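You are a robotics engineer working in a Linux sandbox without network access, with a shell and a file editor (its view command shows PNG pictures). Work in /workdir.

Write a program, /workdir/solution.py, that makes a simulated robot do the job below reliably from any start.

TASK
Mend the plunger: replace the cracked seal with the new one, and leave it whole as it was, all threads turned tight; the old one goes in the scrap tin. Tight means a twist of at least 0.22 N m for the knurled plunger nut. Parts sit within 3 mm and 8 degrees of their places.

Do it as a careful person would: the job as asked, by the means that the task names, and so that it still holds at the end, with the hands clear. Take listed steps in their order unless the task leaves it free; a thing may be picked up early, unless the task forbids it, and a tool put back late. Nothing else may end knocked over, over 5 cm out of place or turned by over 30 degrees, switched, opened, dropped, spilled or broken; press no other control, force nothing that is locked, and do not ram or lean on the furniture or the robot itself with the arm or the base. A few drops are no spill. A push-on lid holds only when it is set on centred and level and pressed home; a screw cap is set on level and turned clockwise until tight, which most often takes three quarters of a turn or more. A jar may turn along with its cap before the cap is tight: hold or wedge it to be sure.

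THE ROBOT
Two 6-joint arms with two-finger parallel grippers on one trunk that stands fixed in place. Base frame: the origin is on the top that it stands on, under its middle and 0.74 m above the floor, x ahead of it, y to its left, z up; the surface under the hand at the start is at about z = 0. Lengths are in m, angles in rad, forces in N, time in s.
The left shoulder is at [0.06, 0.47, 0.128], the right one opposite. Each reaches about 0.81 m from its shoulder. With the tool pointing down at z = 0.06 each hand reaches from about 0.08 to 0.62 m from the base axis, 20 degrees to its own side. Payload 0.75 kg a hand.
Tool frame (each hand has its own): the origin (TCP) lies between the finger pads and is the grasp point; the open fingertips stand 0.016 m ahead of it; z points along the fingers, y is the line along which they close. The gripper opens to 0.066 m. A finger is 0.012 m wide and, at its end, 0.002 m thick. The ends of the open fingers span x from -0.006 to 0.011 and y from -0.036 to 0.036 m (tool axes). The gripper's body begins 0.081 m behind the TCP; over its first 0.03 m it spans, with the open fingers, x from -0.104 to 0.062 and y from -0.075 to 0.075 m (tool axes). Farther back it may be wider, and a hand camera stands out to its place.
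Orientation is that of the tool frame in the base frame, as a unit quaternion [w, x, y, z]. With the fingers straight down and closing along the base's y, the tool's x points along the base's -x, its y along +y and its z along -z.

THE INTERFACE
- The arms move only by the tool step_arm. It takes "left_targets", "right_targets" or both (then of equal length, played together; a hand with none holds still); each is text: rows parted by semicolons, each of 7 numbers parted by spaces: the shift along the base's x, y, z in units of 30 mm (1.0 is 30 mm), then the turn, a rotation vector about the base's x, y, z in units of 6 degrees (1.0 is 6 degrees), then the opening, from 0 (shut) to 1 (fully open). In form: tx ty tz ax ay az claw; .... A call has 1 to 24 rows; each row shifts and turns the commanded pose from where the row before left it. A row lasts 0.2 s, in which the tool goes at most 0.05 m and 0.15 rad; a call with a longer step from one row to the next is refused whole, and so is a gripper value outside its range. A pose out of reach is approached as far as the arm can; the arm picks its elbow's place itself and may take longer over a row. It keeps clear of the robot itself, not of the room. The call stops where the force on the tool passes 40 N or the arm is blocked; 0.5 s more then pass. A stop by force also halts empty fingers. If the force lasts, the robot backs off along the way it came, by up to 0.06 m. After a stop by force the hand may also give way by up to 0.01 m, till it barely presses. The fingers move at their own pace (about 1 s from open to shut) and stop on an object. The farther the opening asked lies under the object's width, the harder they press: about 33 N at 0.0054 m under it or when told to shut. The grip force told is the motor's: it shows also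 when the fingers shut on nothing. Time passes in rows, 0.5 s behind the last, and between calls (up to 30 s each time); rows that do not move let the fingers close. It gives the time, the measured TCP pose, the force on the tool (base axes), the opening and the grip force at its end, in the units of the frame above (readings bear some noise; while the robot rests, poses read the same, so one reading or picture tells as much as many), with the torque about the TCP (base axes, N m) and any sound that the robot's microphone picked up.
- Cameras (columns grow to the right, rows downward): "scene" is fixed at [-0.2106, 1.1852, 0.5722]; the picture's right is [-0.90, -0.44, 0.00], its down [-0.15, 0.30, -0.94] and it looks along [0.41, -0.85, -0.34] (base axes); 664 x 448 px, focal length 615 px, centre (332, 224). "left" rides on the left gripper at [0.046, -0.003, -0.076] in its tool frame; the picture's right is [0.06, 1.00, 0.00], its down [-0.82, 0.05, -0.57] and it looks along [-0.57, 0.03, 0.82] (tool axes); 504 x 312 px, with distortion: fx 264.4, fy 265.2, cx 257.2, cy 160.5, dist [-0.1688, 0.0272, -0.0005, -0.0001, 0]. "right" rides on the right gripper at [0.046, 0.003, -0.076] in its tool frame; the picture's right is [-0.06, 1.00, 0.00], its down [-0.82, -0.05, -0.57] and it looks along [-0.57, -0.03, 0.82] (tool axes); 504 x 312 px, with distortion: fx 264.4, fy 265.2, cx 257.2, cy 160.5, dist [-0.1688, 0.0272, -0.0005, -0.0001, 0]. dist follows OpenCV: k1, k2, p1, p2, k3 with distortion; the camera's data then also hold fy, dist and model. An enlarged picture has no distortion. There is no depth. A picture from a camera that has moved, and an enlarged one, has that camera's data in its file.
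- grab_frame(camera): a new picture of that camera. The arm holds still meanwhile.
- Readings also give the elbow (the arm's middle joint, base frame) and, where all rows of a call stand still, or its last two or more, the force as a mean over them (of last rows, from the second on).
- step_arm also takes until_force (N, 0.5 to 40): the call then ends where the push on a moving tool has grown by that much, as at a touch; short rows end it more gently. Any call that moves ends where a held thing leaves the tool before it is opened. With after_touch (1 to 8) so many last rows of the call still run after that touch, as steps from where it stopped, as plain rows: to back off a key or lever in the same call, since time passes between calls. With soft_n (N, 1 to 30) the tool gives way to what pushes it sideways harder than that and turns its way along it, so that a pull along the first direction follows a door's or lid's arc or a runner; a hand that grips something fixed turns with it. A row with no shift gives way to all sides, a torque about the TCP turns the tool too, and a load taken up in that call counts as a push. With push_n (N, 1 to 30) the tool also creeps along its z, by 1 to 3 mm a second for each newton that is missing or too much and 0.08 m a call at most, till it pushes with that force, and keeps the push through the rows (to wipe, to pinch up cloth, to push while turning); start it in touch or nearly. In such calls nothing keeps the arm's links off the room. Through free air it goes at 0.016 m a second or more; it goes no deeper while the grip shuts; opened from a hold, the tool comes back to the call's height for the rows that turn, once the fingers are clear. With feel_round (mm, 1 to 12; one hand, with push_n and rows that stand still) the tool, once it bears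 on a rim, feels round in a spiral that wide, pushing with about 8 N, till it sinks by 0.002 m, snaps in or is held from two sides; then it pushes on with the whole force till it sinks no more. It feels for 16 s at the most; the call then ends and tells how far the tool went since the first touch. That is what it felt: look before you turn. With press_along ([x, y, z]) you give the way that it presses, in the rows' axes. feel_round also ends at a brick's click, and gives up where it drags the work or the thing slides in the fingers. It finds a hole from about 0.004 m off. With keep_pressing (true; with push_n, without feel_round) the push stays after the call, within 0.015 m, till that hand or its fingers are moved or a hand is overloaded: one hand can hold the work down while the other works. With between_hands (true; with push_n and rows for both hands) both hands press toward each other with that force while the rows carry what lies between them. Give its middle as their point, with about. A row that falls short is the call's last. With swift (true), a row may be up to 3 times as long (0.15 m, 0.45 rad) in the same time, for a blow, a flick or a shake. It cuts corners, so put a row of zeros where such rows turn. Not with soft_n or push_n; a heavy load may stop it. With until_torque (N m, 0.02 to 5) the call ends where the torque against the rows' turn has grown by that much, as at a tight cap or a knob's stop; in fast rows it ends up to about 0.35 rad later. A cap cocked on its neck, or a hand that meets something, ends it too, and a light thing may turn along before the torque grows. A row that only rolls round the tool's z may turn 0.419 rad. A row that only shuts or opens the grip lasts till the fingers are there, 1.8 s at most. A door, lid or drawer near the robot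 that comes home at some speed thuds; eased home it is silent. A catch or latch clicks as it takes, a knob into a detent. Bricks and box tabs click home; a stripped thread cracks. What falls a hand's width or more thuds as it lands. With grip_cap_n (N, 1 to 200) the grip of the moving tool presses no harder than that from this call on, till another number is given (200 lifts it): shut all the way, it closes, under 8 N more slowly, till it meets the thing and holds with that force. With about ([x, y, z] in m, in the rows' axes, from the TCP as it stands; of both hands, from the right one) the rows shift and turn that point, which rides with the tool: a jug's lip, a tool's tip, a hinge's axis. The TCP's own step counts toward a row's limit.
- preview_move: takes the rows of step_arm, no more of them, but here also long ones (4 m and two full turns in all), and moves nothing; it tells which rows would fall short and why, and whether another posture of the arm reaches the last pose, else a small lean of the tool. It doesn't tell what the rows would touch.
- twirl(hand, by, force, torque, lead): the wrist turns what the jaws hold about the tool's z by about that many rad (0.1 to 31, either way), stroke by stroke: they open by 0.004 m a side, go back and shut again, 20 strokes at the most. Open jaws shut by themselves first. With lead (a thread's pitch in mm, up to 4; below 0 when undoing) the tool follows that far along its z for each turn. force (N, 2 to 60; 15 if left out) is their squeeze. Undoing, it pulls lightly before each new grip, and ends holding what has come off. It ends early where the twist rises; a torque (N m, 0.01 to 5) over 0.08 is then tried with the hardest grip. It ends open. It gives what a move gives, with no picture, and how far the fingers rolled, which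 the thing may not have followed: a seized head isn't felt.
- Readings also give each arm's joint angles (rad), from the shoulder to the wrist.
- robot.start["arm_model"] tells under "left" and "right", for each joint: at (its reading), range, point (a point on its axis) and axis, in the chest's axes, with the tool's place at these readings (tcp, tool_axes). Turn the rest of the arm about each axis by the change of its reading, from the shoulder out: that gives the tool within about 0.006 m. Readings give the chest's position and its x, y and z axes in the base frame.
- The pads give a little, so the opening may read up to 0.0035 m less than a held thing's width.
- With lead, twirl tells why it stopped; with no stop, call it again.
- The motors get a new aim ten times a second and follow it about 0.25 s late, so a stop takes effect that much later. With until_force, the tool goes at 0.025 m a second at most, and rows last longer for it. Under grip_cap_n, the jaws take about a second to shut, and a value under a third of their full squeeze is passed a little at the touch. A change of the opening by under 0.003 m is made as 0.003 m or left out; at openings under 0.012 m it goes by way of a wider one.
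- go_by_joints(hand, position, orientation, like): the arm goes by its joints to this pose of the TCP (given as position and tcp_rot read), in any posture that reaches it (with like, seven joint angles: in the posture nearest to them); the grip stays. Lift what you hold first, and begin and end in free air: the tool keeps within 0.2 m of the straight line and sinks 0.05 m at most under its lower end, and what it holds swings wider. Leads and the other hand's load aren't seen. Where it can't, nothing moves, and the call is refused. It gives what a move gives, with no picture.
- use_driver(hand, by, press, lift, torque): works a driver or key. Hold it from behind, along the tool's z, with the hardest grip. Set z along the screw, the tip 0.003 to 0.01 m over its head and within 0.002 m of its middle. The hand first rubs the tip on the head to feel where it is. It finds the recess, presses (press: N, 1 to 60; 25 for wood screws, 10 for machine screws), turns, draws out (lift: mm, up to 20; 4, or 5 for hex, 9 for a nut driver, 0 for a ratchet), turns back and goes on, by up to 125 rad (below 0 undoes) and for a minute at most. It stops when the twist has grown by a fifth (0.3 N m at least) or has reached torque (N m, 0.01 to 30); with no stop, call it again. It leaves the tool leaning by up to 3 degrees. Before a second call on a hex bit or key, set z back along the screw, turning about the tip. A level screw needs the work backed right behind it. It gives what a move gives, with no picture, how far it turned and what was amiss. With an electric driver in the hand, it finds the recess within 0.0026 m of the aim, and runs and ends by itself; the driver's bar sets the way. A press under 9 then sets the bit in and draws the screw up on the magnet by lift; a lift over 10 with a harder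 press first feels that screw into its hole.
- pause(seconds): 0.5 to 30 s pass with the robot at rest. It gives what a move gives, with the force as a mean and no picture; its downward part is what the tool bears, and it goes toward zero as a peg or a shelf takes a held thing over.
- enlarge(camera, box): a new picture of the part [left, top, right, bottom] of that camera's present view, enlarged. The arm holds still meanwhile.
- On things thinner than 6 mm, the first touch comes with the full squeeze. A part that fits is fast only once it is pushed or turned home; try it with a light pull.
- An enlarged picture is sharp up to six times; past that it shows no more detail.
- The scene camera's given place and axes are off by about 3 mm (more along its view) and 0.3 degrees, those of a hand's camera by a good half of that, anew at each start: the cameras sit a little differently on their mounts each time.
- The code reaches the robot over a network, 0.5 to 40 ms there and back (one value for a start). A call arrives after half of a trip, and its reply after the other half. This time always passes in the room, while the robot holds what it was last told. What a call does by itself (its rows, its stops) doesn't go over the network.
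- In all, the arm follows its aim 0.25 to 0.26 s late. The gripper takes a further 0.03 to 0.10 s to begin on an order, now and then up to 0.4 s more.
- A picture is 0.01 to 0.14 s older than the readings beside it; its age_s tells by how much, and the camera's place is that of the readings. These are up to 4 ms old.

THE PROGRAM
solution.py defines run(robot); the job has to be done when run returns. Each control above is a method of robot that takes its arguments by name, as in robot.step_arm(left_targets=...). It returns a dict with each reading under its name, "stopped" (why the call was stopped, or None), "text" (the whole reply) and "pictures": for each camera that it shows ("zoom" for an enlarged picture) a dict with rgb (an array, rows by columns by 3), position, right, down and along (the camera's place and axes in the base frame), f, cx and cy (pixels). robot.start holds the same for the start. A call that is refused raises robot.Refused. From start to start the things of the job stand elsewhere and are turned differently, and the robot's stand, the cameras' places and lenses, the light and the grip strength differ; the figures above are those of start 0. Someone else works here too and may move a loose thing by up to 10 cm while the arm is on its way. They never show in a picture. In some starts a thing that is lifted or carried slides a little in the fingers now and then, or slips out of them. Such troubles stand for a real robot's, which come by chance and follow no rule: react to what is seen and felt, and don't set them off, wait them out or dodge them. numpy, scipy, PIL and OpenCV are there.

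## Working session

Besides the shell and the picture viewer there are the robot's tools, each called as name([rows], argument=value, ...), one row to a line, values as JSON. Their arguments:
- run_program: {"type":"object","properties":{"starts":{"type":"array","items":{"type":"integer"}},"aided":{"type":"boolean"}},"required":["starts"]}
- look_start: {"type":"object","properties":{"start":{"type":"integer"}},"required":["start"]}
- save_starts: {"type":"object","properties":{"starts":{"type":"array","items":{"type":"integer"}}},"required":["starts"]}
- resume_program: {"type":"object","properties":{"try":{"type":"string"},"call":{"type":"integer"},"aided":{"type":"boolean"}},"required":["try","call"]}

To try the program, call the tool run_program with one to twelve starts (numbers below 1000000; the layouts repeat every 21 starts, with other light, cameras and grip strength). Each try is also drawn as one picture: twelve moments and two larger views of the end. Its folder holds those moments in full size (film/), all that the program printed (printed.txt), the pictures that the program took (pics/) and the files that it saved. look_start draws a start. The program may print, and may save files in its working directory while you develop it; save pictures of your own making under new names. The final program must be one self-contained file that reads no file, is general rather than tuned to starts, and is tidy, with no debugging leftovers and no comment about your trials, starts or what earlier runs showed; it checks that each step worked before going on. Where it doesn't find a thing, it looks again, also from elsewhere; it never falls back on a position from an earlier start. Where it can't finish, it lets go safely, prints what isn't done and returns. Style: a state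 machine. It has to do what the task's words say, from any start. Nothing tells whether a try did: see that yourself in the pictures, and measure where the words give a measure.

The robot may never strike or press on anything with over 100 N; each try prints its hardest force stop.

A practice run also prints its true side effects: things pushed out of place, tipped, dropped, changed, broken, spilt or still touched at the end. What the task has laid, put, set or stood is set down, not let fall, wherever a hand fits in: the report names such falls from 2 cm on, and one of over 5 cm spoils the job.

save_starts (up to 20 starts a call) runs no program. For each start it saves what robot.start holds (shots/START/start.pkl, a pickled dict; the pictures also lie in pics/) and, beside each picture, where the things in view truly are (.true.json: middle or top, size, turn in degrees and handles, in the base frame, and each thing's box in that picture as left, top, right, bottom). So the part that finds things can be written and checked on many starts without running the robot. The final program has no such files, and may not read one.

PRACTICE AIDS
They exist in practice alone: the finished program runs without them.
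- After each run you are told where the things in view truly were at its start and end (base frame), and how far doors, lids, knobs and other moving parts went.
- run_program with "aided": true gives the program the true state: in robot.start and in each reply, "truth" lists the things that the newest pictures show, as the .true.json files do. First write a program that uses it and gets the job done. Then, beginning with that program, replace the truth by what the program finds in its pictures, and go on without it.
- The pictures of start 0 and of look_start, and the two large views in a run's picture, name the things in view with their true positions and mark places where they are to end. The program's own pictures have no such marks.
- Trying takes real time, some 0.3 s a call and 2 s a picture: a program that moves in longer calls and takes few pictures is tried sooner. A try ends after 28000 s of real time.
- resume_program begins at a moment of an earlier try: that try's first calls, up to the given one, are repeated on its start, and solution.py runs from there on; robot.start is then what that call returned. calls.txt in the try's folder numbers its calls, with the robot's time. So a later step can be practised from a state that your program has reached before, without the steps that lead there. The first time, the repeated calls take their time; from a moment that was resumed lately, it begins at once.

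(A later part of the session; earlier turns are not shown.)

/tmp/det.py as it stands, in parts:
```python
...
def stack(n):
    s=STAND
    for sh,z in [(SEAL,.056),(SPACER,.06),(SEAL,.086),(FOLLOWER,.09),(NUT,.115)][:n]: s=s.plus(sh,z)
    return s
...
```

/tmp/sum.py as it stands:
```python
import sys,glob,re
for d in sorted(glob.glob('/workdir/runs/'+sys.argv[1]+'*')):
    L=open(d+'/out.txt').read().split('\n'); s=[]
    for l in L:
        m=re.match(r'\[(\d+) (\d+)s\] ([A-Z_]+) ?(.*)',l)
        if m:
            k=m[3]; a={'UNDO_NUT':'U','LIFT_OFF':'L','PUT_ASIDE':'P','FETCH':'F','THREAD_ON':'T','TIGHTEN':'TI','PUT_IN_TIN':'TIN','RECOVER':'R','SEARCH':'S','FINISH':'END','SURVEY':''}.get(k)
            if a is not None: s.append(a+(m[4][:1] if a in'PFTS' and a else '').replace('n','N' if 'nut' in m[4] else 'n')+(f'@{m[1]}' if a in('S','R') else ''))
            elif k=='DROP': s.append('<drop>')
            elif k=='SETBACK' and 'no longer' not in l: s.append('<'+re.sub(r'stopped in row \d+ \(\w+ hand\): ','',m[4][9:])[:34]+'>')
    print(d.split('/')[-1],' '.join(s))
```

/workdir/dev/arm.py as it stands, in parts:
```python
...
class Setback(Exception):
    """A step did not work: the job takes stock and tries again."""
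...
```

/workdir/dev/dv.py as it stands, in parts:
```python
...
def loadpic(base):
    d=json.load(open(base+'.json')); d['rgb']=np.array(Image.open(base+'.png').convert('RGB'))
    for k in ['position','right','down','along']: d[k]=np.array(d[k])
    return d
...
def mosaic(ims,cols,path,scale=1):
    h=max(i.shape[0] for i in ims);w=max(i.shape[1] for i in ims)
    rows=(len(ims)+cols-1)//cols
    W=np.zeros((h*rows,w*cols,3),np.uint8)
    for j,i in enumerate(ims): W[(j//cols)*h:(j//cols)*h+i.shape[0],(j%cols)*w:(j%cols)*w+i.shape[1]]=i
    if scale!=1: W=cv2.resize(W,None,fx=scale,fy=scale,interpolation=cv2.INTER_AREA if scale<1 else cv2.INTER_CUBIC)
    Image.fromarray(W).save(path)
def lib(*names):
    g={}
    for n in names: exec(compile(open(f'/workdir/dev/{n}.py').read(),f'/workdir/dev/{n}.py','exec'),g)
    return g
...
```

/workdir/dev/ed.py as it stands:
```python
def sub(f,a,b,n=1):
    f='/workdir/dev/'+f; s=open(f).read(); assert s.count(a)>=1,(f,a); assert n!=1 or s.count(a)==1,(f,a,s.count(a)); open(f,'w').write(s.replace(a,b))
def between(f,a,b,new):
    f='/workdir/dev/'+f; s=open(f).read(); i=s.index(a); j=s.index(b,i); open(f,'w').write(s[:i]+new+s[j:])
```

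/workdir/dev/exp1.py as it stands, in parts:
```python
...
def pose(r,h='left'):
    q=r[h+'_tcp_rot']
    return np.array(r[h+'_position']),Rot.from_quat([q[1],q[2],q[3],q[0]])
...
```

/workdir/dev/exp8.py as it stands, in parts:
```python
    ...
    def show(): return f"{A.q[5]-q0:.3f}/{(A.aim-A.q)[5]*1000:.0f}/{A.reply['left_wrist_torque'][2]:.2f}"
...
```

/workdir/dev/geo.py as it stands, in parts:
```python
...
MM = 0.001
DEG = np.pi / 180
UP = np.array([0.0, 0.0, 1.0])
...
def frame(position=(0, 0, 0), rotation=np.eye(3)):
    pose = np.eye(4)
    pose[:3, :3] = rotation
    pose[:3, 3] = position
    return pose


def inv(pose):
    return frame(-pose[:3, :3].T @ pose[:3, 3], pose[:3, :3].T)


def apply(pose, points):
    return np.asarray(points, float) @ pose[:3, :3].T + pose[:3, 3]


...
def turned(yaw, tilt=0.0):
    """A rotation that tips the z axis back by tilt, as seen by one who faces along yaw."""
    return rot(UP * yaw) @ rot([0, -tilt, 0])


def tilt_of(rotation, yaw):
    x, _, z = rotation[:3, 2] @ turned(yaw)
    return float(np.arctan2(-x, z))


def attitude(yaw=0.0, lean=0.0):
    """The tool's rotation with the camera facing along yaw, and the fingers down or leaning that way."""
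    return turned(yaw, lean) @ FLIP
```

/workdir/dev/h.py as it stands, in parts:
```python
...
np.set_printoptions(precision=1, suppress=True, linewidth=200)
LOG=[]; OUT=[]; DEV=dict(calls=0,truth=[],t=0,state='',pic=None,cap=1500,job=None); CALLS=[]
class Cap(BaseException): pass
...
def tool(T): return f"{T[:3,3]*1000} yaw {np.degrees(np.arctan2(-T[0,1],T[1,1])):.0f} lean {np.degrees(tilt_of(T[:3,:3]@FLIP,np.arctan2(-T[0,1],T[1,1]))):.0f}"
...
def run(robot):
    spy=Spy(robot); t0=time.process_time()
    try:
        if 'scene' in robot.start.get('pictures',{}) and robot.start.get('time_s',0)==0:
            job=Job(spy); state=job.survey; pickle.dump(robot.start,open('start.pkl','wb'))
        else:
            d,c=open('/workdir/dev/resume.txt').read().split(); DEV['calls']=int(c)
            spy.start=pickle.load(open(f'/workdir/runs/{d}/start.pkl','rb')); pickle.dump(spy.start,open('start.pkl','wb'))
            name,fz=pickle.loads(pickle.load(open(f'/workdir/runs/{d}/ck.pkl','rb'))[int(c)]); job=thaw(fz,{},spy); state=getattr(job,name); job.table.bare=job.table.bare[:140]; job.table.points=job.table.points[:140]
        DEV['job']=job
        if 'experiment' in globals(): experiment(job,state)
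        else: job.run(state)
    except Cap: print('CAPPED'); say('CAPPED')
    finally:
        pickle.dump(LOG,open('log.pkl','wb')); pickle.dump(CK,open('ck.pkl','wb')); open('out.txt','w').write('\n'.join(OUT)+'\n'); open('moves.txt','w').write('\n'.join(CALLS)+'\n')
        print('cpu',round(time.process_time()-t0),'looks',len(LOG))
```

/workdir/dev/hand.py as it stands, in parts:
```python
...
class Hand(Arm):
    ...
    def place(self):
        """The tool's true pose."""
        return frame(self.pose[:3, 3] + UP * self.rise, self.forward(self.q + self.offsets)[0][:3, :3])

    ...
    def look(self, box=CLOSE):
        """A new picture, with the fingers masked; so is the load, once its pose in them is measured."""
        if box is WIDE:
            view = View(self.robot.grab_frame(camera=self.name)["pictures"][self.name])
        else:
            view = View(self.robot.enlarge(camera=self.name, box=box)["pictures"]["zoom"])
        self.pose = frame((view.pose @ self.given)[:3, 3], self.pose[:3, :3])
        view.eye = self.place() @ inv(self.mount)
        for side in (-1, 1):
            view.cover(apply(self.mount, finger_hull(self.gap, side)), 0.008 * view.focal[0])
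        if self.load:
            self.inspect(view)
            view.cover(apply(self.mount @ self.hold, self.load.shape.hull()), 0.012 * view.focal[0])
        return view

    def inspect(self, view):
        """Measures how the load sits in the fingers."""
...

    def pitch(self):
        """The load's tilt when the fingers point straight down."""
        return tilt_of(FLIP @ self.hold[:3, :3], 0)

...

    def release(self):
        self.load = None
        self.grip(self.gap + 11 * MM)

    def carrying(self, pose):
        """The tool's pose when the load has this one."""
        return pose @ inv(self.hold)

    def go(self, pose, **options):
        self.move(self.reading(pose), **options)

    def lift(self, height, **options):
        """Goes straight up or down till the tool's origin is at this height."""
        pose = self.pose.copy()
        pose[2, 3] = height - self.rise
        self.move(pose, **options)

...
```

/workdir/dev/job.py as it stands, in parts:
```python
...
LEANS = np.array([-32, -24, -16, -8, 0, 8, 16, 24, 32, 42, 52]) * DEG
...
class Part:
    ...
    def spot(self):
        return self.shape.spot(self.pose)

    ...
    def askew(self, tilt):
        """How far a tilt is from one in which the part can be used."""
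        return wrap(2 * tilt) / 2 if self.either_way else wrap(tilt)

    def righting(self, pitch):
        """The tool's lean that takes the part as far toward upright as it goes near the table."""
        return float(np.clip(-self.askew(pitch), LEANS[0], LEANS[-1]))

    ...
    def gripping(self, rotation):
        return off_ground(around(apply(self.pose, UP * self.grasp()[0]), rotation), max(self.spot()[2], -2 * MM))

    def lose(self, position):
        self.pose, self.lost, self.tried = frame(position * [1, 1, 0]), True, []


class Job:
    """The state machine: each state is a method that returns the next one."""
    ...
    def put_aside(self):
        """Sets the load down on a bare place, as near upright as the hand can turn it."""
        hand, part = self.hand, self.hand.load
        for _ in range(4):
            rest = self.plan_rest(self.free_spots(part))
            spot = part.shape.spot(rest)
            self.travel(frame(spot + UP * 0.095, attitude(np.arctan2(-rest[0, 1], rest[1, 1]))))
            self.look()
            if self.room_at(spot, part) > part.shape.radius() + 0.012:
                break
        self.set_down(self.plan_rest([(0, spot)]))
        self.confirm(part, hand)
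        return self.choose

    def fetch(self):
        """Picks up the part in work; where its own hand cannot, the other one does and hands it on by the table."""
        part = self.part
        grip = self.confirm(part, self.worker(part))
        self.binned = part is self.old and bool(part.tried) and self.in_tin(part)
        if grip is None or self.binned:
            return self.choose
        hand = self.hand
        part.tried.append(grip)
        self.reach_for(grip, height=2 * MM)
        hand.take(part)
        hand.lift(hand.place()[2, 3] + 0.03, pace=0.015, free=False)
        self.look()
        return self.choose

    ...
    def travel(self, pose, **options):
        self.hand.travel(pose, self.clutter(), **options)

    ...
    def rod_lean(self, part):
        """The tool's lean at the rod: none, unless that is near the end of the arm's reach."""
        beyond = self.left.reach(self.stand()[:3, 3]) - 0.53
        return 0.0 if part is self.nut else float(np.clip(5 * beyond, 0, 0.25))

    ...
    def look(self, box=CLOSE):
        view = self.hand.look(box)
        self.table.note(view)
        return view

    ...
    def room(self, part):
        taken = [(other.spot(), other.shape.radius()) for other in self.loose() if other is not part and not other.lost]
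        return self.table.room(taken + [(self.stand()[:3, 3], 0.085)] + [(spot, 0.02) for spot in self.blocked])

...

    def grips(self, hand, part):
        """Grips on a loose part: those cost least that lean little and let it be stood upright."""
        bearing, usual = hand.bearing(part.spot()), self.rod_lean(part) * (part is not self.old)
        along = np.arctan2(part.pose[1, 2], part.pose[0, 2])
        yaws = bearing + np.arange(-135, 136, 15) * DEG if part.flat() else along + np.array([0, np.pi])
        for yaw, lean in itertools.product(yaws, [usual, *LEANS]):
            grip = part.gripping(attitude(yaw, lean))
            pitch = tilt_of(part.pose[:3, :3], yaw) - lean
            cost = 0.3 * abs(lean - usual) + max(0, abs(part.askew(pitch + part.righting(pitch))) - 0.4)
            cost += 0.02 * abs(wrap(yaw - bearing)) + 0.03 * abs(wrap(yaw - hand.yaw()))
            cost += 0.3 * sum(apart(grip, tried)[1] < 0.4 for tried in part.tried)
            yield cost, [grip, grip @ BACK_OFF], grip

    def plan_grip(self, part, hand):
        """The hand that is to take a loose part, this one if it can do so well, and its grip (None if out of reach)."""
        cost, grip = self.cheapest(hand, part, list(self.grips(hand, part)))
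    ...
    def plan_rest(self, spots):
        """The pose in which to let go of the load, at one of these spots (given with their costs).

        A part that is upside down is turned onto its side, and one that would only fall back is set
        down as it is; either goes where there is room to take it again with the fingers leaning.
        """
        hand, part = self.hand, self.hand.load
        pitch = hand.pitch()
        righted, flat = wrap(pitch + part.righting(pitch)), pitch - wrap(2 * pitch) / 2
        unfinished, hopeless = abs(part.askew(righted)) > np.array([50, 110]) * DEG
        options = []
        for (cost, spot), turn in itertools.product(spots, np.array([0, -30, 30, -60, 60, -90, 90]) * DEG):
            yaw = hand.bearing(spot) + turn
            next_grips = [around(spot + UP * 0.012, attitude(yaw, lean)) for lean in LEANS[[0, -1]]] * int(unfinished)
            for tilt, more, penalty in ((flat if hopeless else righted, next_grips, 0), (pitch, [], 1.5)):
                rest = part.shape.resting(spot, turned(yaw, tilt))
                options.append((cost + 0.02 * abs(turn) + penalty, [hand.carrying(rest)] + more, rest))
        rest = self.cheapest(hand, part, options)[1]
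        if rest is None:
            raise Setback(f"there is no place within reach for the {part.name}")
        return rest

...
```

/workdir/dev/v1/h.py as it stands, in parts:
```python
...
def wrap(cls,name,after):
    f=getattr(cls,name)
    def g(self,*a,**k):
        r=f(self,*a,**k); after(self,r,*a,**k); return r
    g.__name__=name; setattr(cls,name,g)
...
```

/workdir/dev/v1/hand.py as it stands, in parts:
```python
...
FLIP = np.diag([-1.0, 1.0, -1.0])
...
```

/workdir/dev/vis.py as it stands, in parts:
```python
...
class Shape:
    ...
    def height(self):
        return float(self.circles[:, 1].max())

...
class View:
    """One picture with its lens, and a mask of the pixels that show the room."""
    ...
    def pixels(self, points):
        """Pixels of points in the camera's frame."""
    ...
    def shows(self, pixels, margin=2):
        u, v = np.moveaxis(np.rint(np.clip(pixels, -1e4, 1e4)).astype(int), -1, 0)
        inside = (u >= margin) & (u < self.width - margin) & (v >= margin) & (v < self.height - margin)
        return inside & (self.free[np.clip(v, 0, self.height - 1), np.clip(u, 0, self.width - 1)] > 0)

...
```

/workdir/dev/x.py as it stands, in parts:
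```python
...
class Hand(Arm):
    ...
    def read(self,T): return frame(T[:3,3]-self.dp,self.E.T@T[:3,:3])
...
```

run_program(starts=[723033,121004,86360,510231,353345,761743,972288,84313,534357,231592,812440,878347])

```text
start 723033: the program ran to its end; ended at 502 s after 428 calls; force stops 0; side effects: none; picture: runs/034_start723033/film.png
truly, at the start (base frame, m): plunger stand middle [0.403, 0.125, 0.065], turned -85.0 degrees; seal middle [0.389, 0.424, 0.017], turned 136.0 degrees; brass spacer middle [0.403, 0.125, 0.073], turned -85.0 degrees; seal middle [0.403, 0.125, 0.094], turned -85.0 degrees; brass follower middle [0.403, 0.125, 0.102], turned -85.0 degrees; knurled plunger nut middle [0.403, 0.125, 0.123], turned -85.0 degrees; cracked seal middle [0.403, 0.125, 0.064], turned -85.0 degrees; scrap tin top [0.355, -0.09, 0.004], turned -96.0 degrees; scrap tin middle [0.355, -0.09, 0.018], turned -96.0 degrees; plunger parts board middle [0.333, 0.39, 0.008], turned -90.0 degrees; plunger leaflet middle [0.615, 0.128, 0.133], turned -91.0 degrees
truly, at the end (base frame, m): plunger stand middle [0.403, 0.125, 0.065], turned -84.0 degrees; seal middle [0.402, 0.124, 0.064], turned 155.0 degrees; brass spacer middle [0.403, 0.125, 0.073], turned -117.0 degrees; seal middle [0.403, 0.125, 0.094], turned -101.0 degrees; brass follower middle [0.403, 0.125, 0.102], turned -103.0 degrees; knurled plunger nut middle [0.403, 0.125, 0.123], turned 61.0 degrees; cracked seal middle [0.352, -0.088, 0.012], turned -75.0 degrees; scrap tin top [0.355, -0.09, 0.004], turned -96.0 degrees; plunger parts board middle [0.333, 0.39, 0.008], turned -90.0 degrees; brown shorts middle [0.311, -0.482, 0.032], its own corners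 (two of the hem, then the upper outer ends) [[0.268, -0.443, 0.001], [0.288, -0.55, 0.001], [0.316, -0.561, 0.023], [0.225, -0.45, 0.001]], the middle of its top edge [0.324, -0.562, 0.051], 21% lying open; scrap tin middle [0.355, -0.09, 0.018], turned -96.0 degrees
Done: the new seal is in, the nut is tight and the cracked seal lies in the tin.

start 121004: the program ran to its end; ended at 688 s after 591 calls; force stops 0; side effects: none; picture: runs/034_start121004/film.png
truly, at the start (base frame, m): plunger stand middle [0.388, 0.065, 0.065], turned -118.0 degrees; seal middle [0.438, 0.37, 0.017], turned 121.0 degrees; brass spacer middle [0.388, 0.065, 0.073], turned -118.0 degrees; seal middle [0.388, 0.065, 0.094], turned -118.0 degrees; brass follower middle [0.388, 0.065, 0.102], turned -118.0 degrees; knurled plunger nut middle [0.388, 0.065, 0.123], turned -118.0 degrees; cracked seal middle [0.388, 0.065, 0.064], turned -118.0 degrees; scrap tin top [0.362, -0.118, 0.004], turned -85.0 degrees; scrap tin middle [0.362, -0.118, 0.018], turned -85.0 degrees; plunger parts board middle [0.333, 0.34, 0.008], turned -90.0 degrees; plunger leaflet middle [0.619, 0.074, 0.133], turned -89.0 degrees
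truly, at the end (base frame, m): plunger stand middle [0.388, 0.065, 0.065], turned -118.0 degrees; seal middle [0.388, 0.065, 0.064], turned 144.0 degrees; brass spacer middle [0.388, 0.065, 0.073], turned -133.0 degrees; seal middle [0.388, 0.065, 0.094], turned -128.0 degrees; brass follower middle [0.388, 0.065, 0.102], turned -133.0 degrees; knurled plunger nut middle [0.388, 0.065, 0.123], turned 171.0 degrees; cracked seal middle [0.363, -0.115, 0.012], turned -96.0 degrees; scrap tin top [0.362, -0.118, 0.004], turned -85.0 degrees; plunger parts board middle [0.333, 0.34, 0.008], turned -90.0 degrees; brown shorts middle [0.311, -0.532, 0.032], its own corners (two of the hem, then the upper outer ends) [[0.268, -0.493, 0.001], [0.288, -0.6, 0.001], [0.316, -0.611, 0.023], [0.225, -0.5, 0.001]], the middle of its top edge [0.325, -0.612, 0.051], 21% lying open; scrap tin middle [0.362, -0.118, 0.018], turned -85.0 degrees
Setback in put_aside: stopped in row 8 (left hand): the held thing left the tool; the commanded pose is now the measured one
Setback in thread_on: the nut is upside down
Done: the new seal is in, the nut is tight and the cracked seal lies in the tin.

start 86360: the program ran to its end; ended at 527 s after 455 calls; force stops 0; side effects: none; picture: runs/034_start86360/film.png
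truly, at the start (base frame, m): plunger stand middle [0.387, 0.137, 0.065], turned -89.0 degrees; seal middle [0.328, 0.451, 0.017], turned -153.0 degrees; brass spacer middle [0.387, 0.137, 0.073], turned -89.0 degrees; seal middle [0.387, 0.137, 0.094], turned -89.0 degrees; brass follower middle [0.387, 0.137, 0.102], turned -89.0 degrees; knurled plunger nut middle [0.387, 0.137, 0.123], turned -89.0 degrees; cracked seal middle [0.387, 0.137, 0.064], turned -89.0 degrees; scrap tin top [0.359, -0.071, 0.004], turned -111.0 degrees; scrap tin middle [0.359, -0.071, 0.018], turned -111.0 degrees; plunger parts board middle [0.331, 0.394, 0.008], turned -90.0 degrees; plunger leaflet middle [0.613, 0.124, 0.133], turned -91.0 degrees
truly, at the end (base frame, m): plunger stand middle [0.387, 0.136, 0.065], turned -88.0 degrees; seal middle [0.387, 0.136, 0.064], turned -134.0 degrees; brass spacer middle [0.387, 0.136, 0.073], turned -104.0 degrees; seal middle [0.387, 0.136, 0.094], turned -89.0 degrees; brass follower middle [0.387, 0.136, 0.102], turned -104.0 degrees; knurled plunger nut middle [0.387, 0.136, 0.123], turned -15.0 degrees; cracked seal middle [0.359, -0.068, 0.012], turned -58.0 degrees; scrap tin top [0.359, -0.071, 0.004], turned -111.0 degrees; plunger parts board middle [0.331, 0.394, 0.008], turned -90.0 degrees; brown shorts middle [0.311, -0.482, 0.032], its own corners (two of the hem, then the upper outer ends) [[0.268, -0.443, 0.001], [0.288, -0.55, 0.001], [0.316, -0.561, 0.023], [0.225, -0.45, 0.001]], the middle of its top edge [0.324, -0.562, 0.051], 21% lying open; scrap tin middle [0.359, -0.071, 0.018], turned -111.0 degrees
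Setback in thread_on: stopped in row 14 (left hand): the held thing left the tool; the commanded pose is now the measured one
Done: the new seal is in, the nut is tight and the cracked seal lies in the tin.

start 510231: the program ran to its end; ended at 522 s after 455 calls; force stops 0; side effects: none; picture: runs/034_start510231/film.png
truly, at the start (base frame, m): plunger stand middle [0.399, 0.144, 0.065], turned -107.0 degrees; seal middle [0.383, 0.35, 0.017], turned 178.0 degrees; brass spacer middle [0.399, 0.144, 0.073], turned -107.0 degrees; seal middle [0.399, 0.144, 0.094], turned -107.0 degrees; brass follower middle [0.399, 0.144, 0.102], turned -107.0 degrees; knurled plunger nut middle [0.399, 0.144, 0.123], turned -107.0 degrees; cracked seal middle [0.399, 0.144, 0.064], turned -107.0 degrees; scrap tin top [0.424, -0.061, 0.004], turned -98.0 degrees; scrap tin middle [0.424, -0.061, 0.018], turned -98.0 degrees; plunger parts board middle [0.333, 0.39, 0.008], turned -90.0 degrees; plunger leaflet middle [0.621, 0.097, 0.133], turned -90.0 degrees
truly, at the end (base frame, m): plunger stand middle [0.399, 0.144, 0.065], turned -107.0 degrees; seal middle [0.399, 0.144, 0.064], turned -153.0 degrees; brass spacer middle [0.399, 0.144, 0.073], turned -139.0 degrees; seal middle [0.399, 0.144, 0.094], turned -135.0 degrees; brass follower middle [0.399, 0.144, 0.102], turned -114.0 degrees; knurled plunger nut middle [0.399, 0.144, 0.123], turned 88.0 degrees; cracked seal middle [0.424, -0.057, 0.012], turned -87.0 degrees; scrap tin top [0.424, -0.061, 0.004], turned -98.0 degrees; plunger parts board middle [0.333, 0.39, 0.008], turned -90.0 degrees; brown shorts middle [0.311, -0.482, 0.032], its own corners (two of the hem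, then the upper outer ends) [[0.268, -0.443, 0.001], [0.288, -0.55, 0.001], [0.316, -0.561, 0.023], [0.225, -0.45, 0.001]], the middle of its top edge [0.325, -0.562, 0.051], 21% lying open; filter bowl middle [0.321, 0.485, -0.162], turned -90.0 degrees; scrap tin middle [0.424, -0.061, 0.018], turned -98.0 degrees
Done: the new seal is in, the nut is tight and the cracked seal lies in the tin.

start 353345: the program ran to its end; ended at 515 s after 432 calls; force stops 0; side effects: none; picture: runs/034_start353345/film.png
truly, at the start (base frame, m): plunger stand middle [0.409, 0.186, 0.065], turned -106.0 degrees; seal middle [0.443, 0.551, 0.017], turned -164.0 degrees; brass spacer middle [0.409, 0.186, 0.073], turned -106.0 degrees; seal middle [0.409, 0.186, 0.094], turned -106.0 degrees; brass follower middle [0.409, 0.186, 0.102], turned -106.0 degrees; knurled plunger nut middle [0.409, 0.186, 0.123], turned -106.0 degrees; cracked seal middle [0.409, 0.186, 0.064], turned -106.0 degrees; scrap tin top [0.332, 0.006, 0.004], turned -101.0 degrees; brown shorts middle [0.311, -0.382, 0.032], its own corners (two of the hem, then the upper outer ends) [[0.268, -0.343, 0.001], [0.288, -0.45, 0.001], [0.316, -0.461, 0.023], [0.225, -0.35, 0.001]], the middle of its top edge [0.324, -0.462, 0.051], 21% lying open; plunger leaflet middle [0.613, 0.22, 0.133], turned -90.0 degrees; plunger parts board middle [0.333, 0.517, 0.008], turned -90.0 degrees; scrap tin middle [0.332, 0.006, 0.018], turned -101.0 degrees
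truly, at the end (base frame, m): plunger stand middle [0.409, 0.186, 0.065], turned -106.0 degrees; seal middle [0.41, 0.186, 0.064], turned -143.0 degrees; brass spacer middle [0.409, 0.186, 0.073], turned -117.0 degrees; seal middle [0.409, 0.186, 0.094], turned -119.0 degrees; brass follower middle [0.41, 0.186, 0.102], turned -110.0 degrees; knurled plunger nut middle [0.409, 0.186, 0.123], turned 83.0 degrees; cracked seal middle [0.333, 0.005, 0.012], turned -78.0 degrees; scrap tin top [0.332, 0.006, 0.004], turned -101.0 degrees; plunger parts board middle [0.333, 0.517, 0.008], turned -90.0 degrees; brown shorts middle [0.311, -0.382, 0.032], its own corners (two of the hem, then the upper outer ends) [[0.268, -0.343, 0.001], [0.288, -0.45, 0.001], [0.316, -0.461, 0.023], [0.225, -0.35, 0.001]], the middle of its top edge [0.324, -0.462, 0.051], 21% lying open; plunger leaflet middle [0.613, 0.22, 0.133], turned -90.0 degrees; scrap tin middle [0.332, 0.006, 0.018], turned -101.0 degrees
truly, parts that move: jar sealer switch turns from 0 (shut) to 50 (open) degrees: -0 at the start, -0 to -0 on the way, -0 at the end
Done: the new seal is in, the nut is tight and the cracked seal lies in the tin.

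start 761743: the program ran to its end; ended at 544 s after 447 calls; force stops 0; side effects: none; picture: runs/034_start761743/film.png
truly, at the start (base frame, m): plunger stand middle [0.394, 0.141, 0.065], turned -86.0 degrees; seal middle [0.322, 0.287, 0.017], turned -2.0 degrees; brass spacer middle [0.394, 0.141, 0.073], turned -86.0 degrees; seal middle [0.394, 0.141, 0.094], turned -86.0 degrees; brass follower middle [0.394, 0.141, 0.102], turned -86.0 degrees; knurled plunger nut middle [0.394, 0.141, 0.123], turned -86.0 degrees; cracked seal middle [0.394, 0.141, 0.064], turned -86.0 degrees; scrap tin top [0.399, -0.036, 0.004], turned -101.0 degrees; scrap tin middle [0.399, -0.036, 0.018], turned -101.0 degrees; plunger parts board middle [0.333, 0.39, 0.008], turned -90.0 degrees; plunger leaflet middle [0.591, 0.029, 0.133], turned -90.0 degrees
truly, at the end (base frame, m): plunger stand middle [0.394, 0.141, 0.065], turned -86.0 degrees; seal middle [0.394, 0.141, 0.064], turned 17.0 degrees; brass spacer middle [0.395, 0.141, 0.073], turned -118.0 degrees; seal middle [0.395, 0.141, 0.094], turned -118.0 degrees; brass follower middle [0.395, 0.14, 0.102], turned -103.0 degrees; knurled plunger nut middle [0.394, 0.141, 0.123], turned 135.0 degrees; cracked seal middle [0.401, -0.034, 0.012], turned -63.0 degrees; scrap tin top [0.399, -0.036, 0.004], turned -101.0 degrees; plunger parts board middle [0.333, 0.39, 0.008], turned -90.0 degrees; brown shorts middle [0.311, -0.482, 0.032], its own corners (two of the hem, then the upper outer ends) [[0.268, -0.443, 0.001], [0.288, -0.55, 0.001], [0.316, -0.561, 0.023], [0.225, -0.45, 0.001]], the middle of its top edge [0.324, -0.562, 0.051], 21% lying open; scrap tin middle [0.399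, -0.036, 0.018], turned -101.0 degrees
Setback in thread_on: stopped in row 1 (left hand): the held thing left the tool; the commanded pose is now the measured one
Done: the new seal is in, the nut is tight and the cracked seal lies in the tin.

start 972288: the program ran to its end; ended at 510 s after 432 calls; force stops 0; side effects: none; picture: runs/034_start972288/film.png
truly, at the start (base frame, m): plunger stand middle [0.407, 0.142, 0.065], turned -100.0 degrees; seal middle [0.432, 0.482, 0.017], turned 159.0 degrees; brass spacer middle [0.407, 0.142, 0.073], turned -100.0 degrees; seal middle [0.407, 0.142, 0.094], turned -100.0 degrees; brass follower middle [0.407, 0.142, 0.102], turned -100.0 degrees; knurled plunger nut middle [0.407, 0.142, 0.123], turned -100.0 degrees; cracked seal middle [0.407, 0.142, 0.064], turned -100.0 degrees; scrap tin top [0.364, -0.084, 0.004], turned -85.0 degrees; brown shorts middle [0.311, -0.482, 0.032], its own corners (two of the hem, then the upper outer ends) [[0.268, -0.443, 0.001], [0.288, -0.55, 0.001], [0.316, -0.561, 0.023], [0.225, -0.45, 0.001]], the middle of its top edge [0.324, -0.562, 0.051], 21% lying open; plunger parts board middle [0.33, 0.436, 0.008], turned -92.0 degrees; plunger leaflet middle [0.613, 0.12, 0.133], turned -90.0 degrees
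truly, at the end (base frame, m): plunger stand middle [0.407, 0.142, 0.065], turned -100.0 degrees; seal middle [0.408, 0.141, 0.064], turned -177.0 degrees; brass spacer middle [0.407, 0.141, 0.073], turned -101.0 degrees; seal middle [0.407, 0.141, 0.094], turned -126.0 degrees; brass follower middle [0.407, 0.142, 0.102], turned -98.0 degrees; knurled plunger nut middle [0.407, 0.142, 0.123], turned -48.0 degrees; cracked seal middle [0.365, -0.083, 0.012], turned -64.0 degrees; scrap tin top [0.364, -0.084, 0.004], turned -85.0 degrees; plunger parts board middle [0.33, 0.436, 0.008], turned -92.0 degrees; brown shorts middle [0.311, -0.482, 0.032], its own corners (two of the hem, then the upper outer ends) [[0.268, -0.443, 0.001], [0.288, -0.55, 0.001], [0.316, -0.561, 0.023], [0.225, -0.45, 0.001]], the middle of its top edge [0.324, -0.562, 0.051], 21% lying open; scrap tin middle [0.364, -0.084, 0.018], turned -85.0 degrees
Setback in put_aside: stopped in row 1 (left hand): the held thing left the tool; the commanded pose is now the measured one
Done: the new seal is in, the nut is tight and the cracked seal lies in the tin.

start 84313: the program ran to its end; ended at 581 s after 545 calls; force stops 0; side effects: none; picture: runs/034_start84313/film.png
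truly, at the start (base frame, m): plunger stand middle [0.388, 0.066, 0.065], turned -73.0 degrees; seal middle [0.324, 0.281, 0.017], turned 95.0 degrees; brass spacer middle [0.388, 0.066, 0.073], turned -73.0 degrees; seal middle [0.388, 0.066, 0.094], turned -73.0 degrees; brass follower middle [0.388, 0.066, 0.102], turned -73.0 degrees; knurled plunger nut middle [0.388, 0.066, 0.123], turned -73.0 degrees; cracked seal middle [0.388, 0.066, 0.064], turned -73.0 degrees; scrap tin top [0.342, -0.141, 0.004], turned -70.0 degrees; scrap tin middle [0.342, -0.141, 0.018], turned -70.0 degrees; plunger parts board middle [0.333, 0.34, 0.008], turned -90.0 degrees; plunger leaflet middle [0.618, 0.073, 0.133], turned -88.0 degrees
truly, at the end (base frame, m): plunger stand middle [0.388, 0.066, 0.065], turned -73.0 degrees; seal middle [0.388, 0.066, 0.064], turned 113.0 degrees; brass spacer middle [0.388, 0.066, 0.073], turned -97.0 degrees; seal middle [0.388, 0.066, 0.094], turned -89.0 degrees; brass follower middle [0.388, 0.066, 0.102], turned -97.0 degrees; knurled plunger nut middle [0.388, 0.066, 0.123], turned 78.0 degrees; cracked seal middle [0.34, -0.141, 0.012], turned -51.0 degrees; scrap tin top [0.341, -0.141, 0.004], turned -70.0 degrees; plunger parts board middle [0.333, 0.34, 0.008], turned -90.0 degrees; brown shorts middle [0.311, -0.532, 0.032], its own corners (two of the hem, then the upper outer ends) [[0.268, -0.493, 0.001], [0.288, -0.6, 0.001], [0.316, -0.611, 0.023], [0.225, -0.5, 0.001]], the middle of its top edge [0.325, -0.612, 0.051], 21% lying open; scrap tin middle [0.341, -0.141, 0.018], turned -70.0 degrees
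Done: the new seal is in, the nut is tight and the cracked seal lies in the tin.

start 534357: the program ran to its end; ended at 492 s after 434 calls; force stops 0; side effects: none; picture: runs/034_start534357/film.png
truly, at the start (base frame, m): plunger stand middle [0.381, 0.123, 0.065], turned -97.0 degrees; seal middle [0.367, 0.441, 0.017], turned -112.0 degrees; brass spacer middle [0.381, 0.123, 0.073], turned -97.0 degrees; seal middle [0.381, 0.123, 0.094], turned -97.0 degrees; brass follower middle [0.381, 0.123, 0.102], turned -97.0 degrees; knurled plunger nut middle [0.381, 0.123, 0.123], turned -97.0 degrees; cracked seal middle [0.381, 0.123, 0.064], turned -97.0 degrees; scrap tin top [0.353, -0.104, 0.004], turned -84.0 degrees; scrap tin middle [0.353, -0.104, 0.018], turned -84.0 degrees; plunger parts board middle [0.333, 0.39, 0.008], turned -90.0 degrees; plunger leaflet middle [0.617, 0.124, 0.133], turned -89.0 degrees
truly, at the end (base frame, m): plunger stand middle [0.381, 0.123, 0.065], turned -97.0 degrees; seal middle [0.381, 0.122, 0.064], turned -94.0 degrees; brass spacer middle [0.381, 0.122, 0.073], turned -126.0 degrees; seal middle [0.382, 0.123, 0.094], turned -97.0 degrees; brass follower middle [0.382, 0.123, 0.102], turned -113.0 degrees; knurled plunger nut middle [0.381, 0.123, 0.123], turned 50.0 degrees; cracked seal middle [0.353, -0.103, 0.012], turned -69.0 degrees; scrap tin top [0.353, -0.104, 0.004], turned -84.0 degrees; plunger parts board middle [0.333, 0.39, 0.008], turned -90.0 degrees; brown shorts middle [0.311, -0.482, 0.032], its own corners (two of the hem, then the upper outer ends) [[0.268, -0.443, 0.001], [0.288, -0.55, 0.001], [0.316, -0.561, 0.023], [0.225, -0.45, 0.001]], the middle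 of its top edge [0.324, -0.562, 0.051], 21% lying open; scrap tin middle [0.353, -0.104, 0.018], turned -84.0 degrees; filter bowl middle [0.321, 0.485, -0.162], turned -90.0 degrees
Done: the new seal is in, the nut is tight and the cracked seal lies in the tin.

start 231592: the program ran to its end; ended at 476 s after 413 calls; force stops 0; side effects: none; picture: runs/034_start231592/film.png
truly, at the start (base frame, m): plunger stand middle [0.397, 0.109, 0.065], turned -98.0 degrees; seal middle [0.394, 0.371, 0.017], turned 90.0 degrees; brass spacer middle [0.397, 0.109, 0.073], turned -98.0 degrees; seal middle [0.397, 0.109, 0.094], turned -98.0 degrees; brass follower middle [0.397, 0.109, 0.102], turned -98.0 degrees; knurled plunger nut middle [0.397, 0.109, 0.123], turned -98.0 degrees; cracked seal middle [0.397, 0.109, 0.064], turned -98.0 degrees; scrap tin top [0.341, -0.084, 0.004], turned -71.0 degrees; scrap tin middle [0.341, -0.084, 0.018], turned -71.0 degrees; plunger parts board middle [0.325, 0.382, 0.008], turned -93.0 degrees; plunger leaflet middle [0.61, 0.114, 0.133], turned -91.0 degrees
truly, at the end (base frame, m): plunger stand middle [0.394, 0.111, 0.065], turned -98.0 degrees; seal middle [0.395, 0.111, 0.064], turned 104.0 degrees; brass spacer middle [0.394, 0.111, 0.073], turned -115.0 degrees; seal middle [0.394, 0.11, 0.094], turned -115.0 degrees; brass follower middle [0.394, 0.111, 0.102], turned -115.0 degrees; knurled plunger nut middle [0.394, 0.111, 0.123], turned -39.0 degrees; cracked seal middle [0.342, -0.083, 0.012], turned -65.0 degrees; scrap tin top [0.341, -0.084, 0.004], turned -71.0 degrees; plunger parts board middle [0.325, 0.382, 0.008], turned -93.0 degrees; brown shorts middle [0.311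, -0.482, 0.032], its own corners (two of the hem, then the upper outer ends) [[0.268, -0.443, 0.001], [0.288, -0.55, 0.001], [0.316, -0.561, 0.023], [0.225, -0.45, 0.001]], the middle of its top edge [0.324, -0.562, 0.051], 21% lying open; scrap tin middle [0.341, -0.084, 0.018], turned -71.0 degrees
Done: the new seal is in, the nut is tight and the cracked seal lies in the tin.

start 812440: the program ran to its end; ended at 2340 s after 861 calls; force stops 0; side effects: none; picture: runs/034_start812440/film.png
truly, at the start (base frame, m): plunger stand middle [0.38, 0.04, 0.065], turned -76.0 degrees; seal middle [0.31, 0.233, 0.017], turned 32.0 degrees; brass spacer middle [0.38, 0.04, 0.073], turned -76.0 degrees; seal middle [0.38, 0.04, 0.094], turned -76.0 degrees; brass follower middle [0.38, 0.04, 0.102], turned -76.0 degrees; knurled plunger nut middle [0.38, 0.04, 0.123], turned -76.0 degrees; cracked seal middle [0.38, 0.04, 0.064], turned -76.0 degrees; scrap tin top [0.398, -0.151, 0.004], turned -95.0 degrees; scrap tin middle [0.398, -0.151, 0.018], turned -95.0 degrees; plunger parts board middle [0.333, 0.34, 0.008], turned -90.0 degrees; plunger leaflet middle [0.612, 0.082, 0.133], turned -90.0 degrees
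truly, at the end (base frame, m): plunger stand middle [0.38, 0.04, 0.065], turned -76.0 degrees; seal middle [0.31, 0.233, 0.017], turned 32.0 degrees; brass spacer middle [0.38, 0.04, 0.073], turned -76.0 degrees; seal middle [0.38, 0.04, 0.094], turned -76.0 degrees; brass follower middle [0.38, 0.04, 0.103], turned -76.0 degrees; knurled plunger nut middle [0.348, 0.064, 0.032], turned -28.0 degrees; cracked seal middle [0.38, 0.04, 0.064], turned -76.0 degrees; plunger parts board middle [0.333, 0.34, 0.008], turned -90.0 degrees; brown shorts middle [0.311, -0.532, 0.032], its own corners (two of the hem, then the upper outer ends) [[0.268, -0.493, 0.001], [0.288, -0.6, 0.001], [0.316, -0.611, 0.023], [0.225, -0.5, 0.001]], the middle of its top edge [0.324, -0.612, 0.051], 21% lying open; scrap tin middle [0.398, -0.151, 0.018], turned -95.0 degrees; filter bowl middle [0.321, 0.435, -0.162], turned -90.0 degrees
Setback in put_aside: stopped in row 7 (left hand): the held thing left the tool; the commanded pose is now the measured one
Setback in search: the nut is not to be seen within reach
Setback in search: the nut is not to be seen within reach
Setback in fetch: the fingers missed the nut
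Setback in search: the nut is not to be seen within reach
Setback in search: the nut is not to be seen within reach
Setback in search: the nut is not to be seen within reach
Not done: fit the new seal, fit the nut, tighten the nut, put the cracked seal in the tin

start 878347: the program ran to its end; ended at 494 s after 417 calls; force stops 0; side effects: none; picture: runs/034_start878347/film.png
truly, at the start (base frame, m): plunger stand middle [0.377, 0.161, 0.065], turned -87.0 degrees; seal middle [0.33, 0.357, 0.017], turned 91.0 degrees; brass spacer middle [0.377, 0.161, 0.073], turned -87.0 degrees; seal middle [0.377, 0.161, 0.094], turned -87.0 degrees; brass follower middle [0.377, 0.161, 0.102], turned -87.0 degrees; knurled plunger nut middle [0.377, 0.161, 0.123], turned -87.0 degrees; cracked seal middle [0.377, 0.161, 0.064], turned -87.0 degrees; scrap tin top [0.353, -0.087, 0.004], turned -92.0 degrees; scrap tin middle [0.353, -0.087, 0.018], turned -92.0 degrees; plunger parts board middle [0.33, 0.4, 0.008], turned -93.0 degrees; plunger leaflet middle [0.613, 0.12, 0.133], turned -90.0 degrees
truly, at the end (base frame, m): plunger stand middle [0.377, 0.161, 0.065], turned -87.0 degrees; seal middle [0.377, 0.162, 0.064], turned 115.0 degrees; brass spacer middle [0.377, 0.161, 0.073], turned -104.0 degrees; seal middle [0.376, 0.162, 0.094], turned -121.0 degrees; brass follower middle [0.377, 0.162, 0.102], turned -105.0 degrees; knurled plunger nut middle [0.377, 0.161, 0.123], turned 43.0 degrees; cracked seal middle [0.353, -0.086, 0.012], turned -62.0 degrees; scrap tin top [0.353, -0.087, 0.004], turned -92.0 degrees; plunger parts board middle [0.33, 0.4, 0.008], turned -93.0 degrees; brown shorts middle [0.311, -0.482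, 0.032], its own corners (two of the hem, then the upper outer ends) [[0.268, -0.443, 0.001], [0.288, -0.55, 0.001], [0.316, -0.561, 0.023], [0.225, -0.45, 0.001]], the middle of its top edge [0.324, -0.562, 0.051], 21% lying open; scrap tin middle [0.353, -0.087, 0.018], turned -92.0 degrees
Done: the new seal is in, the nut is tight and the cracked seal lies in the tin.
```

```bash
cd /workdir && cat > /tmp/t_p.py <<'EOF'
import sys,glob; sys.path.insert(0,'/workdir/dev')
from dv import *
G=lib('geo','vis','find','arm','hand','job'); globals().update({k:v for k,v in G.items() if not k.startswith('__')})
ims=[]; P=np.array([.348,.064,.032])
for p in sorted(glob.glob('/workdir/runs/034_start812440/pics/*.png')):
    n=int(p.split('/')[-1][:3])
    if not 60<n<420: continue
    v=View(loadpic(p[:-4])); l=apply(inv(v.eye),P); u=v.pixels(l)
    if not (l[2]>0 and np.linalg.norm(l)<.42 and v.shows(u,25)): continue
    z='zoom' in p
    h=int(.05*v.focal[0]/l[2]); im=cv2.getRectSubPix(v.rgb,(3*h,2*h),(float(u[0]),float(u[1])))
    im=cv2.resize((255*(im/255.)**.7).astype(np.uint8),(264,176),interpolation=cv2.INTER_CUBIC); cv2.putText(im,f'{n}{"z"*z}',(3,14),0,.5,(255,255,0),1); ims.append(im)
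print(len(ims)); mosaic(ims[:30],6,'/tmp/show.png')
EOF
python3 /tmp/t_p.py
```

```text
51
```

View /tmp/show.png

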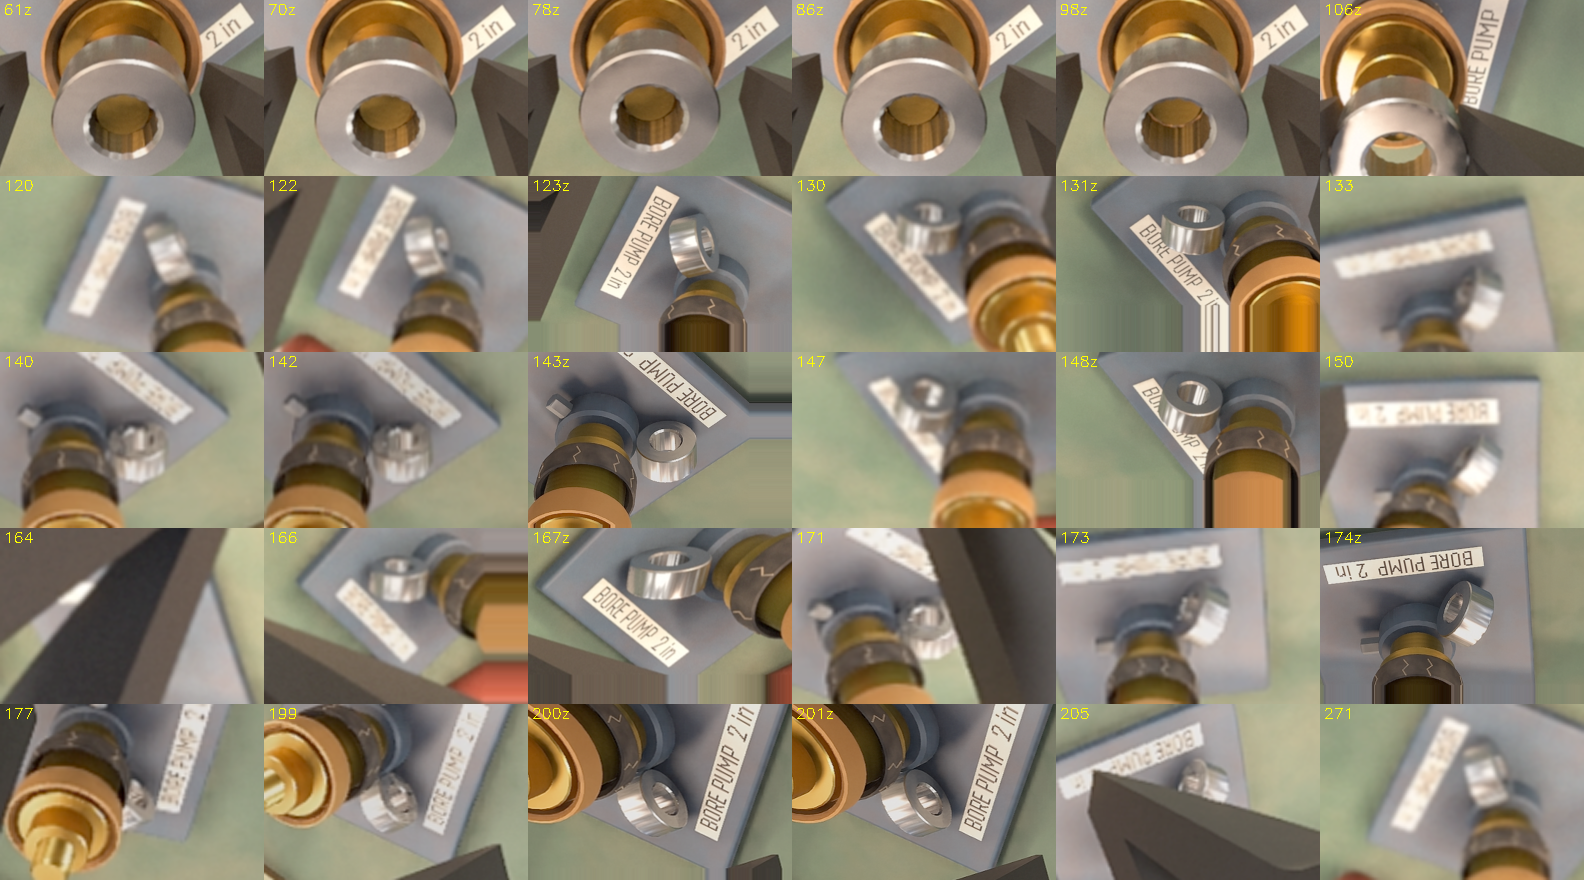

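```bash
cd /workdir/dev && cat > /tmp/e8.py <<'EOF'
import sys; sys.path.insert(0,'/workdir/dev')
from ed import *
sub('hand.py','''            self.inspect(view)
''','''            if not self.by_faces():
                self.inspect(view)
''')
between('hand.py','''    def pitch(self):''','''    def release(self):''','''    def by_faces(self):
        """Whether the load is pinched by its two faces instead of its rim."""
        return abs(self.hold[1, 2]) > 0.7

    def pitch(self):
        """The load's tilt when the fingers point straight down."""
        return -np.pi / 2 if self.by_faces() else tilt_of(FLIP @ self.hold[:3, :3], 0)

    def holds(self):
        return self.gap > 0.009

    def take(self, part):
        """Shuts the fingers on a part."""
        self.grip(0)
        self.hold, self.hold_seen = inv(self.place()) @ part.pose, True
        widths = [part.shape.height()] if self.by_faces() else [part.neck[1], part.waist[1]]
        if all(abs(self.gap + 1.5 * MM - width) > 4 * MM for width in widths):
            raise Setback(f"the fingers missed the {part.name}")
        centred = UP * part.shape.height() / 2 * self.by_faces()
        rotation = FLIP @ turned(np.copysign(np.pi / 2, self.hold[1, 2]) * self.by_faces(), self.pitch())
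        self.load, self.hold = part, frame(apply(self.hold, centred) * [1, 0, 1], rotation) @ frame(-centred)

''')
between('job.py','''    def grips(self, hand, part):''','''            cost += 0.02 * abs(wrap(yaw - bearing))''','''    def grips(self, hand, part):
        """Grips on a loose part: those cost least that lean little and let it be stood upright.

        One on its side may also be taken by its faces, which serves only to move it to where there is room.
        """
        bearing, usual = hand.bearing(part.spot()), self.rod_lean(part) * (part is not self.old)
        along = np.arctan2(part.pose[1, 2], part.pose[0, 2])
        by_rim = bearing + np.arange(-135, 136, 15) * DEG if part.flat() else along + np.array([0, np.pi])
        by_faces = along + np.array([-90, 90]) * DEG if abs(part.pose[2, 2]) < 0.5 else []
        for yaw, lean in itertools.product([*by_rim, *by_faces], [usual, *LEANS]):
            grip = part.gripping(attitude(yaw, lean))
            pitch = tilt_of(part.pose[:3, :3], yaw) - lean
            cost = 0.3 * abs(lean - usual)
            cost += 1.0 if yaw in by_faces else max(0, abs(part.askew(pitch + part.righting(pitch))) - 0.4)
''')
sub('job.py','''        righted, flat = wrap(pitch + part.righting(pitch)), pitch - wrap(2 * pitch) / 2
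''','''        righted = pitch if hand.by_faces() else wrap(pitch + part.righting(pitch))
        flat = pitch - wrap(2 * pitch) / 2
''')
sub('job.py','''        hand.lift(hand.place()[2, 3] + 0.03, pace=0.015, free=False)
        self.look()''','''        hand.go(hand.place() @ frame(UP * -0.035), pace=0.015, free=False)
        self.look()''')
sub('job.py','''            self.travel(frame(spot + UP * 0.095, attitude(np.arctan2(-rest[0, 1], rest[1, 1]))))
''','''            tool = hand.carrying(rest)
            self.travel(frame(spot + UP * 0.095, attitude(np.arctan2(-tool[0, 1], tool[1, 1]))))
''')
sub('h.py','''        else:
            d,c=open''','''        elif open('/workdir/dev/resume.txt').read().startswith('fresh'):
            spy.start=pickle.load(open('/workdir/shots/'+open('/workdir/dev/resume.txt').read().split()[1]+'/start.pkl','rb')); pickle.dump(spy.start,open('start.pkl','wb'))
            job=Job(spy); job.stack.pop().lose(np.array([.33,.08,0])); state=job.survey
        else:
            d,c=open''')
EOF
python3 /tmp/e8.py; sed -i "s/; job.table.bare=job.table.bare\[:140\]; job.table.points=job.table.points\[:140\]//; s/cap=1500/cap=1100/" h.py; echo "fresh 812440" > resume.txt; cd /workdir; ./build.sh; sed -n '110,121p' runs/034_start812440/calls.txt | tr '\n' ';'
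```

```text
1928 ../solution.py
110 175.9 s step_arm;111 175.9 s grab_frame;112 184.2 s step_arm;113 188.0 s step_arm;114 188.0 s grab_frame;115 189.7 s step_arm;116 189.7 s grab_frame;117 193.8 s enlarge;118 197.9 s step_arm;119 202.8 s step_arm;120 202.8 s grab_frame;121 206.0 s enlarge;
```

save_starts(starts=[812440])

```text
shots/812440: start.pkl, pics/000_scene.true.json, pics/000_right.true.json, pics/000_left.true.json
```

resume_program(try="034_start812440", call=118, aided=true)

```text
start 812440: the program ran to its end; ended at 802 s after 511 calls; force stops 0; side effects: none; picture: runs/036_start812440/film.png
truly, at the start (base frame, m): plunger stand middle [0.38, 0.04, 0.065], turned -76.0 degrees; seal middle [0.31, 0.233, 0.017], turned 32.0 degrees; brass spacer middle [0.38, 0.04, 0.073], turned -76.0 degrees; seal middle [0.38, 0.04, 0.094], turned -76.0 degrees; brass follower middle [0.38, 0.04, 0.102], turned -76.0 degrees; knurled plunger nut middle [0.38, 0.04, 0.123], turned -76.0 degrees; cracked seal middle [0.38, 0.04, 0.064], turned -76.0 degrees; scrap tin top [0.398, -0.151, 0.004], turned -95.0 degrees; scrap tin middle [0.398, -0.151, 0.018], turned -95.0 degrees; plunger parts board middle [0.333, 0.34, 0.008], turned -90.0 degrees; plunger leaflet middle [0.612, 0.082, 0.133], turned -90.0 degrees
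truly, at the end (base frame, m): plunger stand middle [0.38, 0.04, 0.065], turned -76.0 degrees; seal middle [0.38, 0.04, 0.064], turned 57.0 degrees; brass spacer middle [0.38, 0.04, 0.073], turned -88.0 degrees; seal middle [0.38, 0.04, 0.094], turned -79.0 degrees; brass follower middle [0.381, 0.04, 0.102], turned -94.0 degrees; knurled plunger nut middle [0.38, 0.04, 0.123], turned -173.0 degrees; cracked seal middle [0.401, -0.153, 0.012], turned -53.0 degrees; scrap tin top [0.398, -0.151, 0.004], turned -95.0 degrees; plunger parts board middle [0.333, 0.34, 0.008], turned -90.0 degrees; brown shorts middle [0.311, -0.532, 0.032], its own corners (two of the hem, then the upper outer ends) [[0.268, -0.493, 0.001], [0.288, -0.6, 0.001], [0.316, -0.611, 0.023], [0.225, -0.5, 0.001]], the middle of its top edge [0.324, -0.612, 0.051], 21% lying open; scrap tin middle [0.398, -0.151, 0.018], turned -95.0 degrees; filter bowl middle [0.321, 0.435, -0.162], turned -90.0 degrees
Setback in thread_on: the nut is upside down
Done: the new seal is in, the nut is tight and the cracked seal lies in the tin.
cpu 68 looks 95
```

```bash
cd /workdir && python3 /tmp/sum.py 035 | cut -c1-400; grep -E "identify nut True|locate nut|plan_grip|take nut|rest |release nut" runs/035_start812440/out.txt | head -14 | cut -c1-130
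```

```text
grep: runs/035_start812440/out.txt: No such file or directory
```

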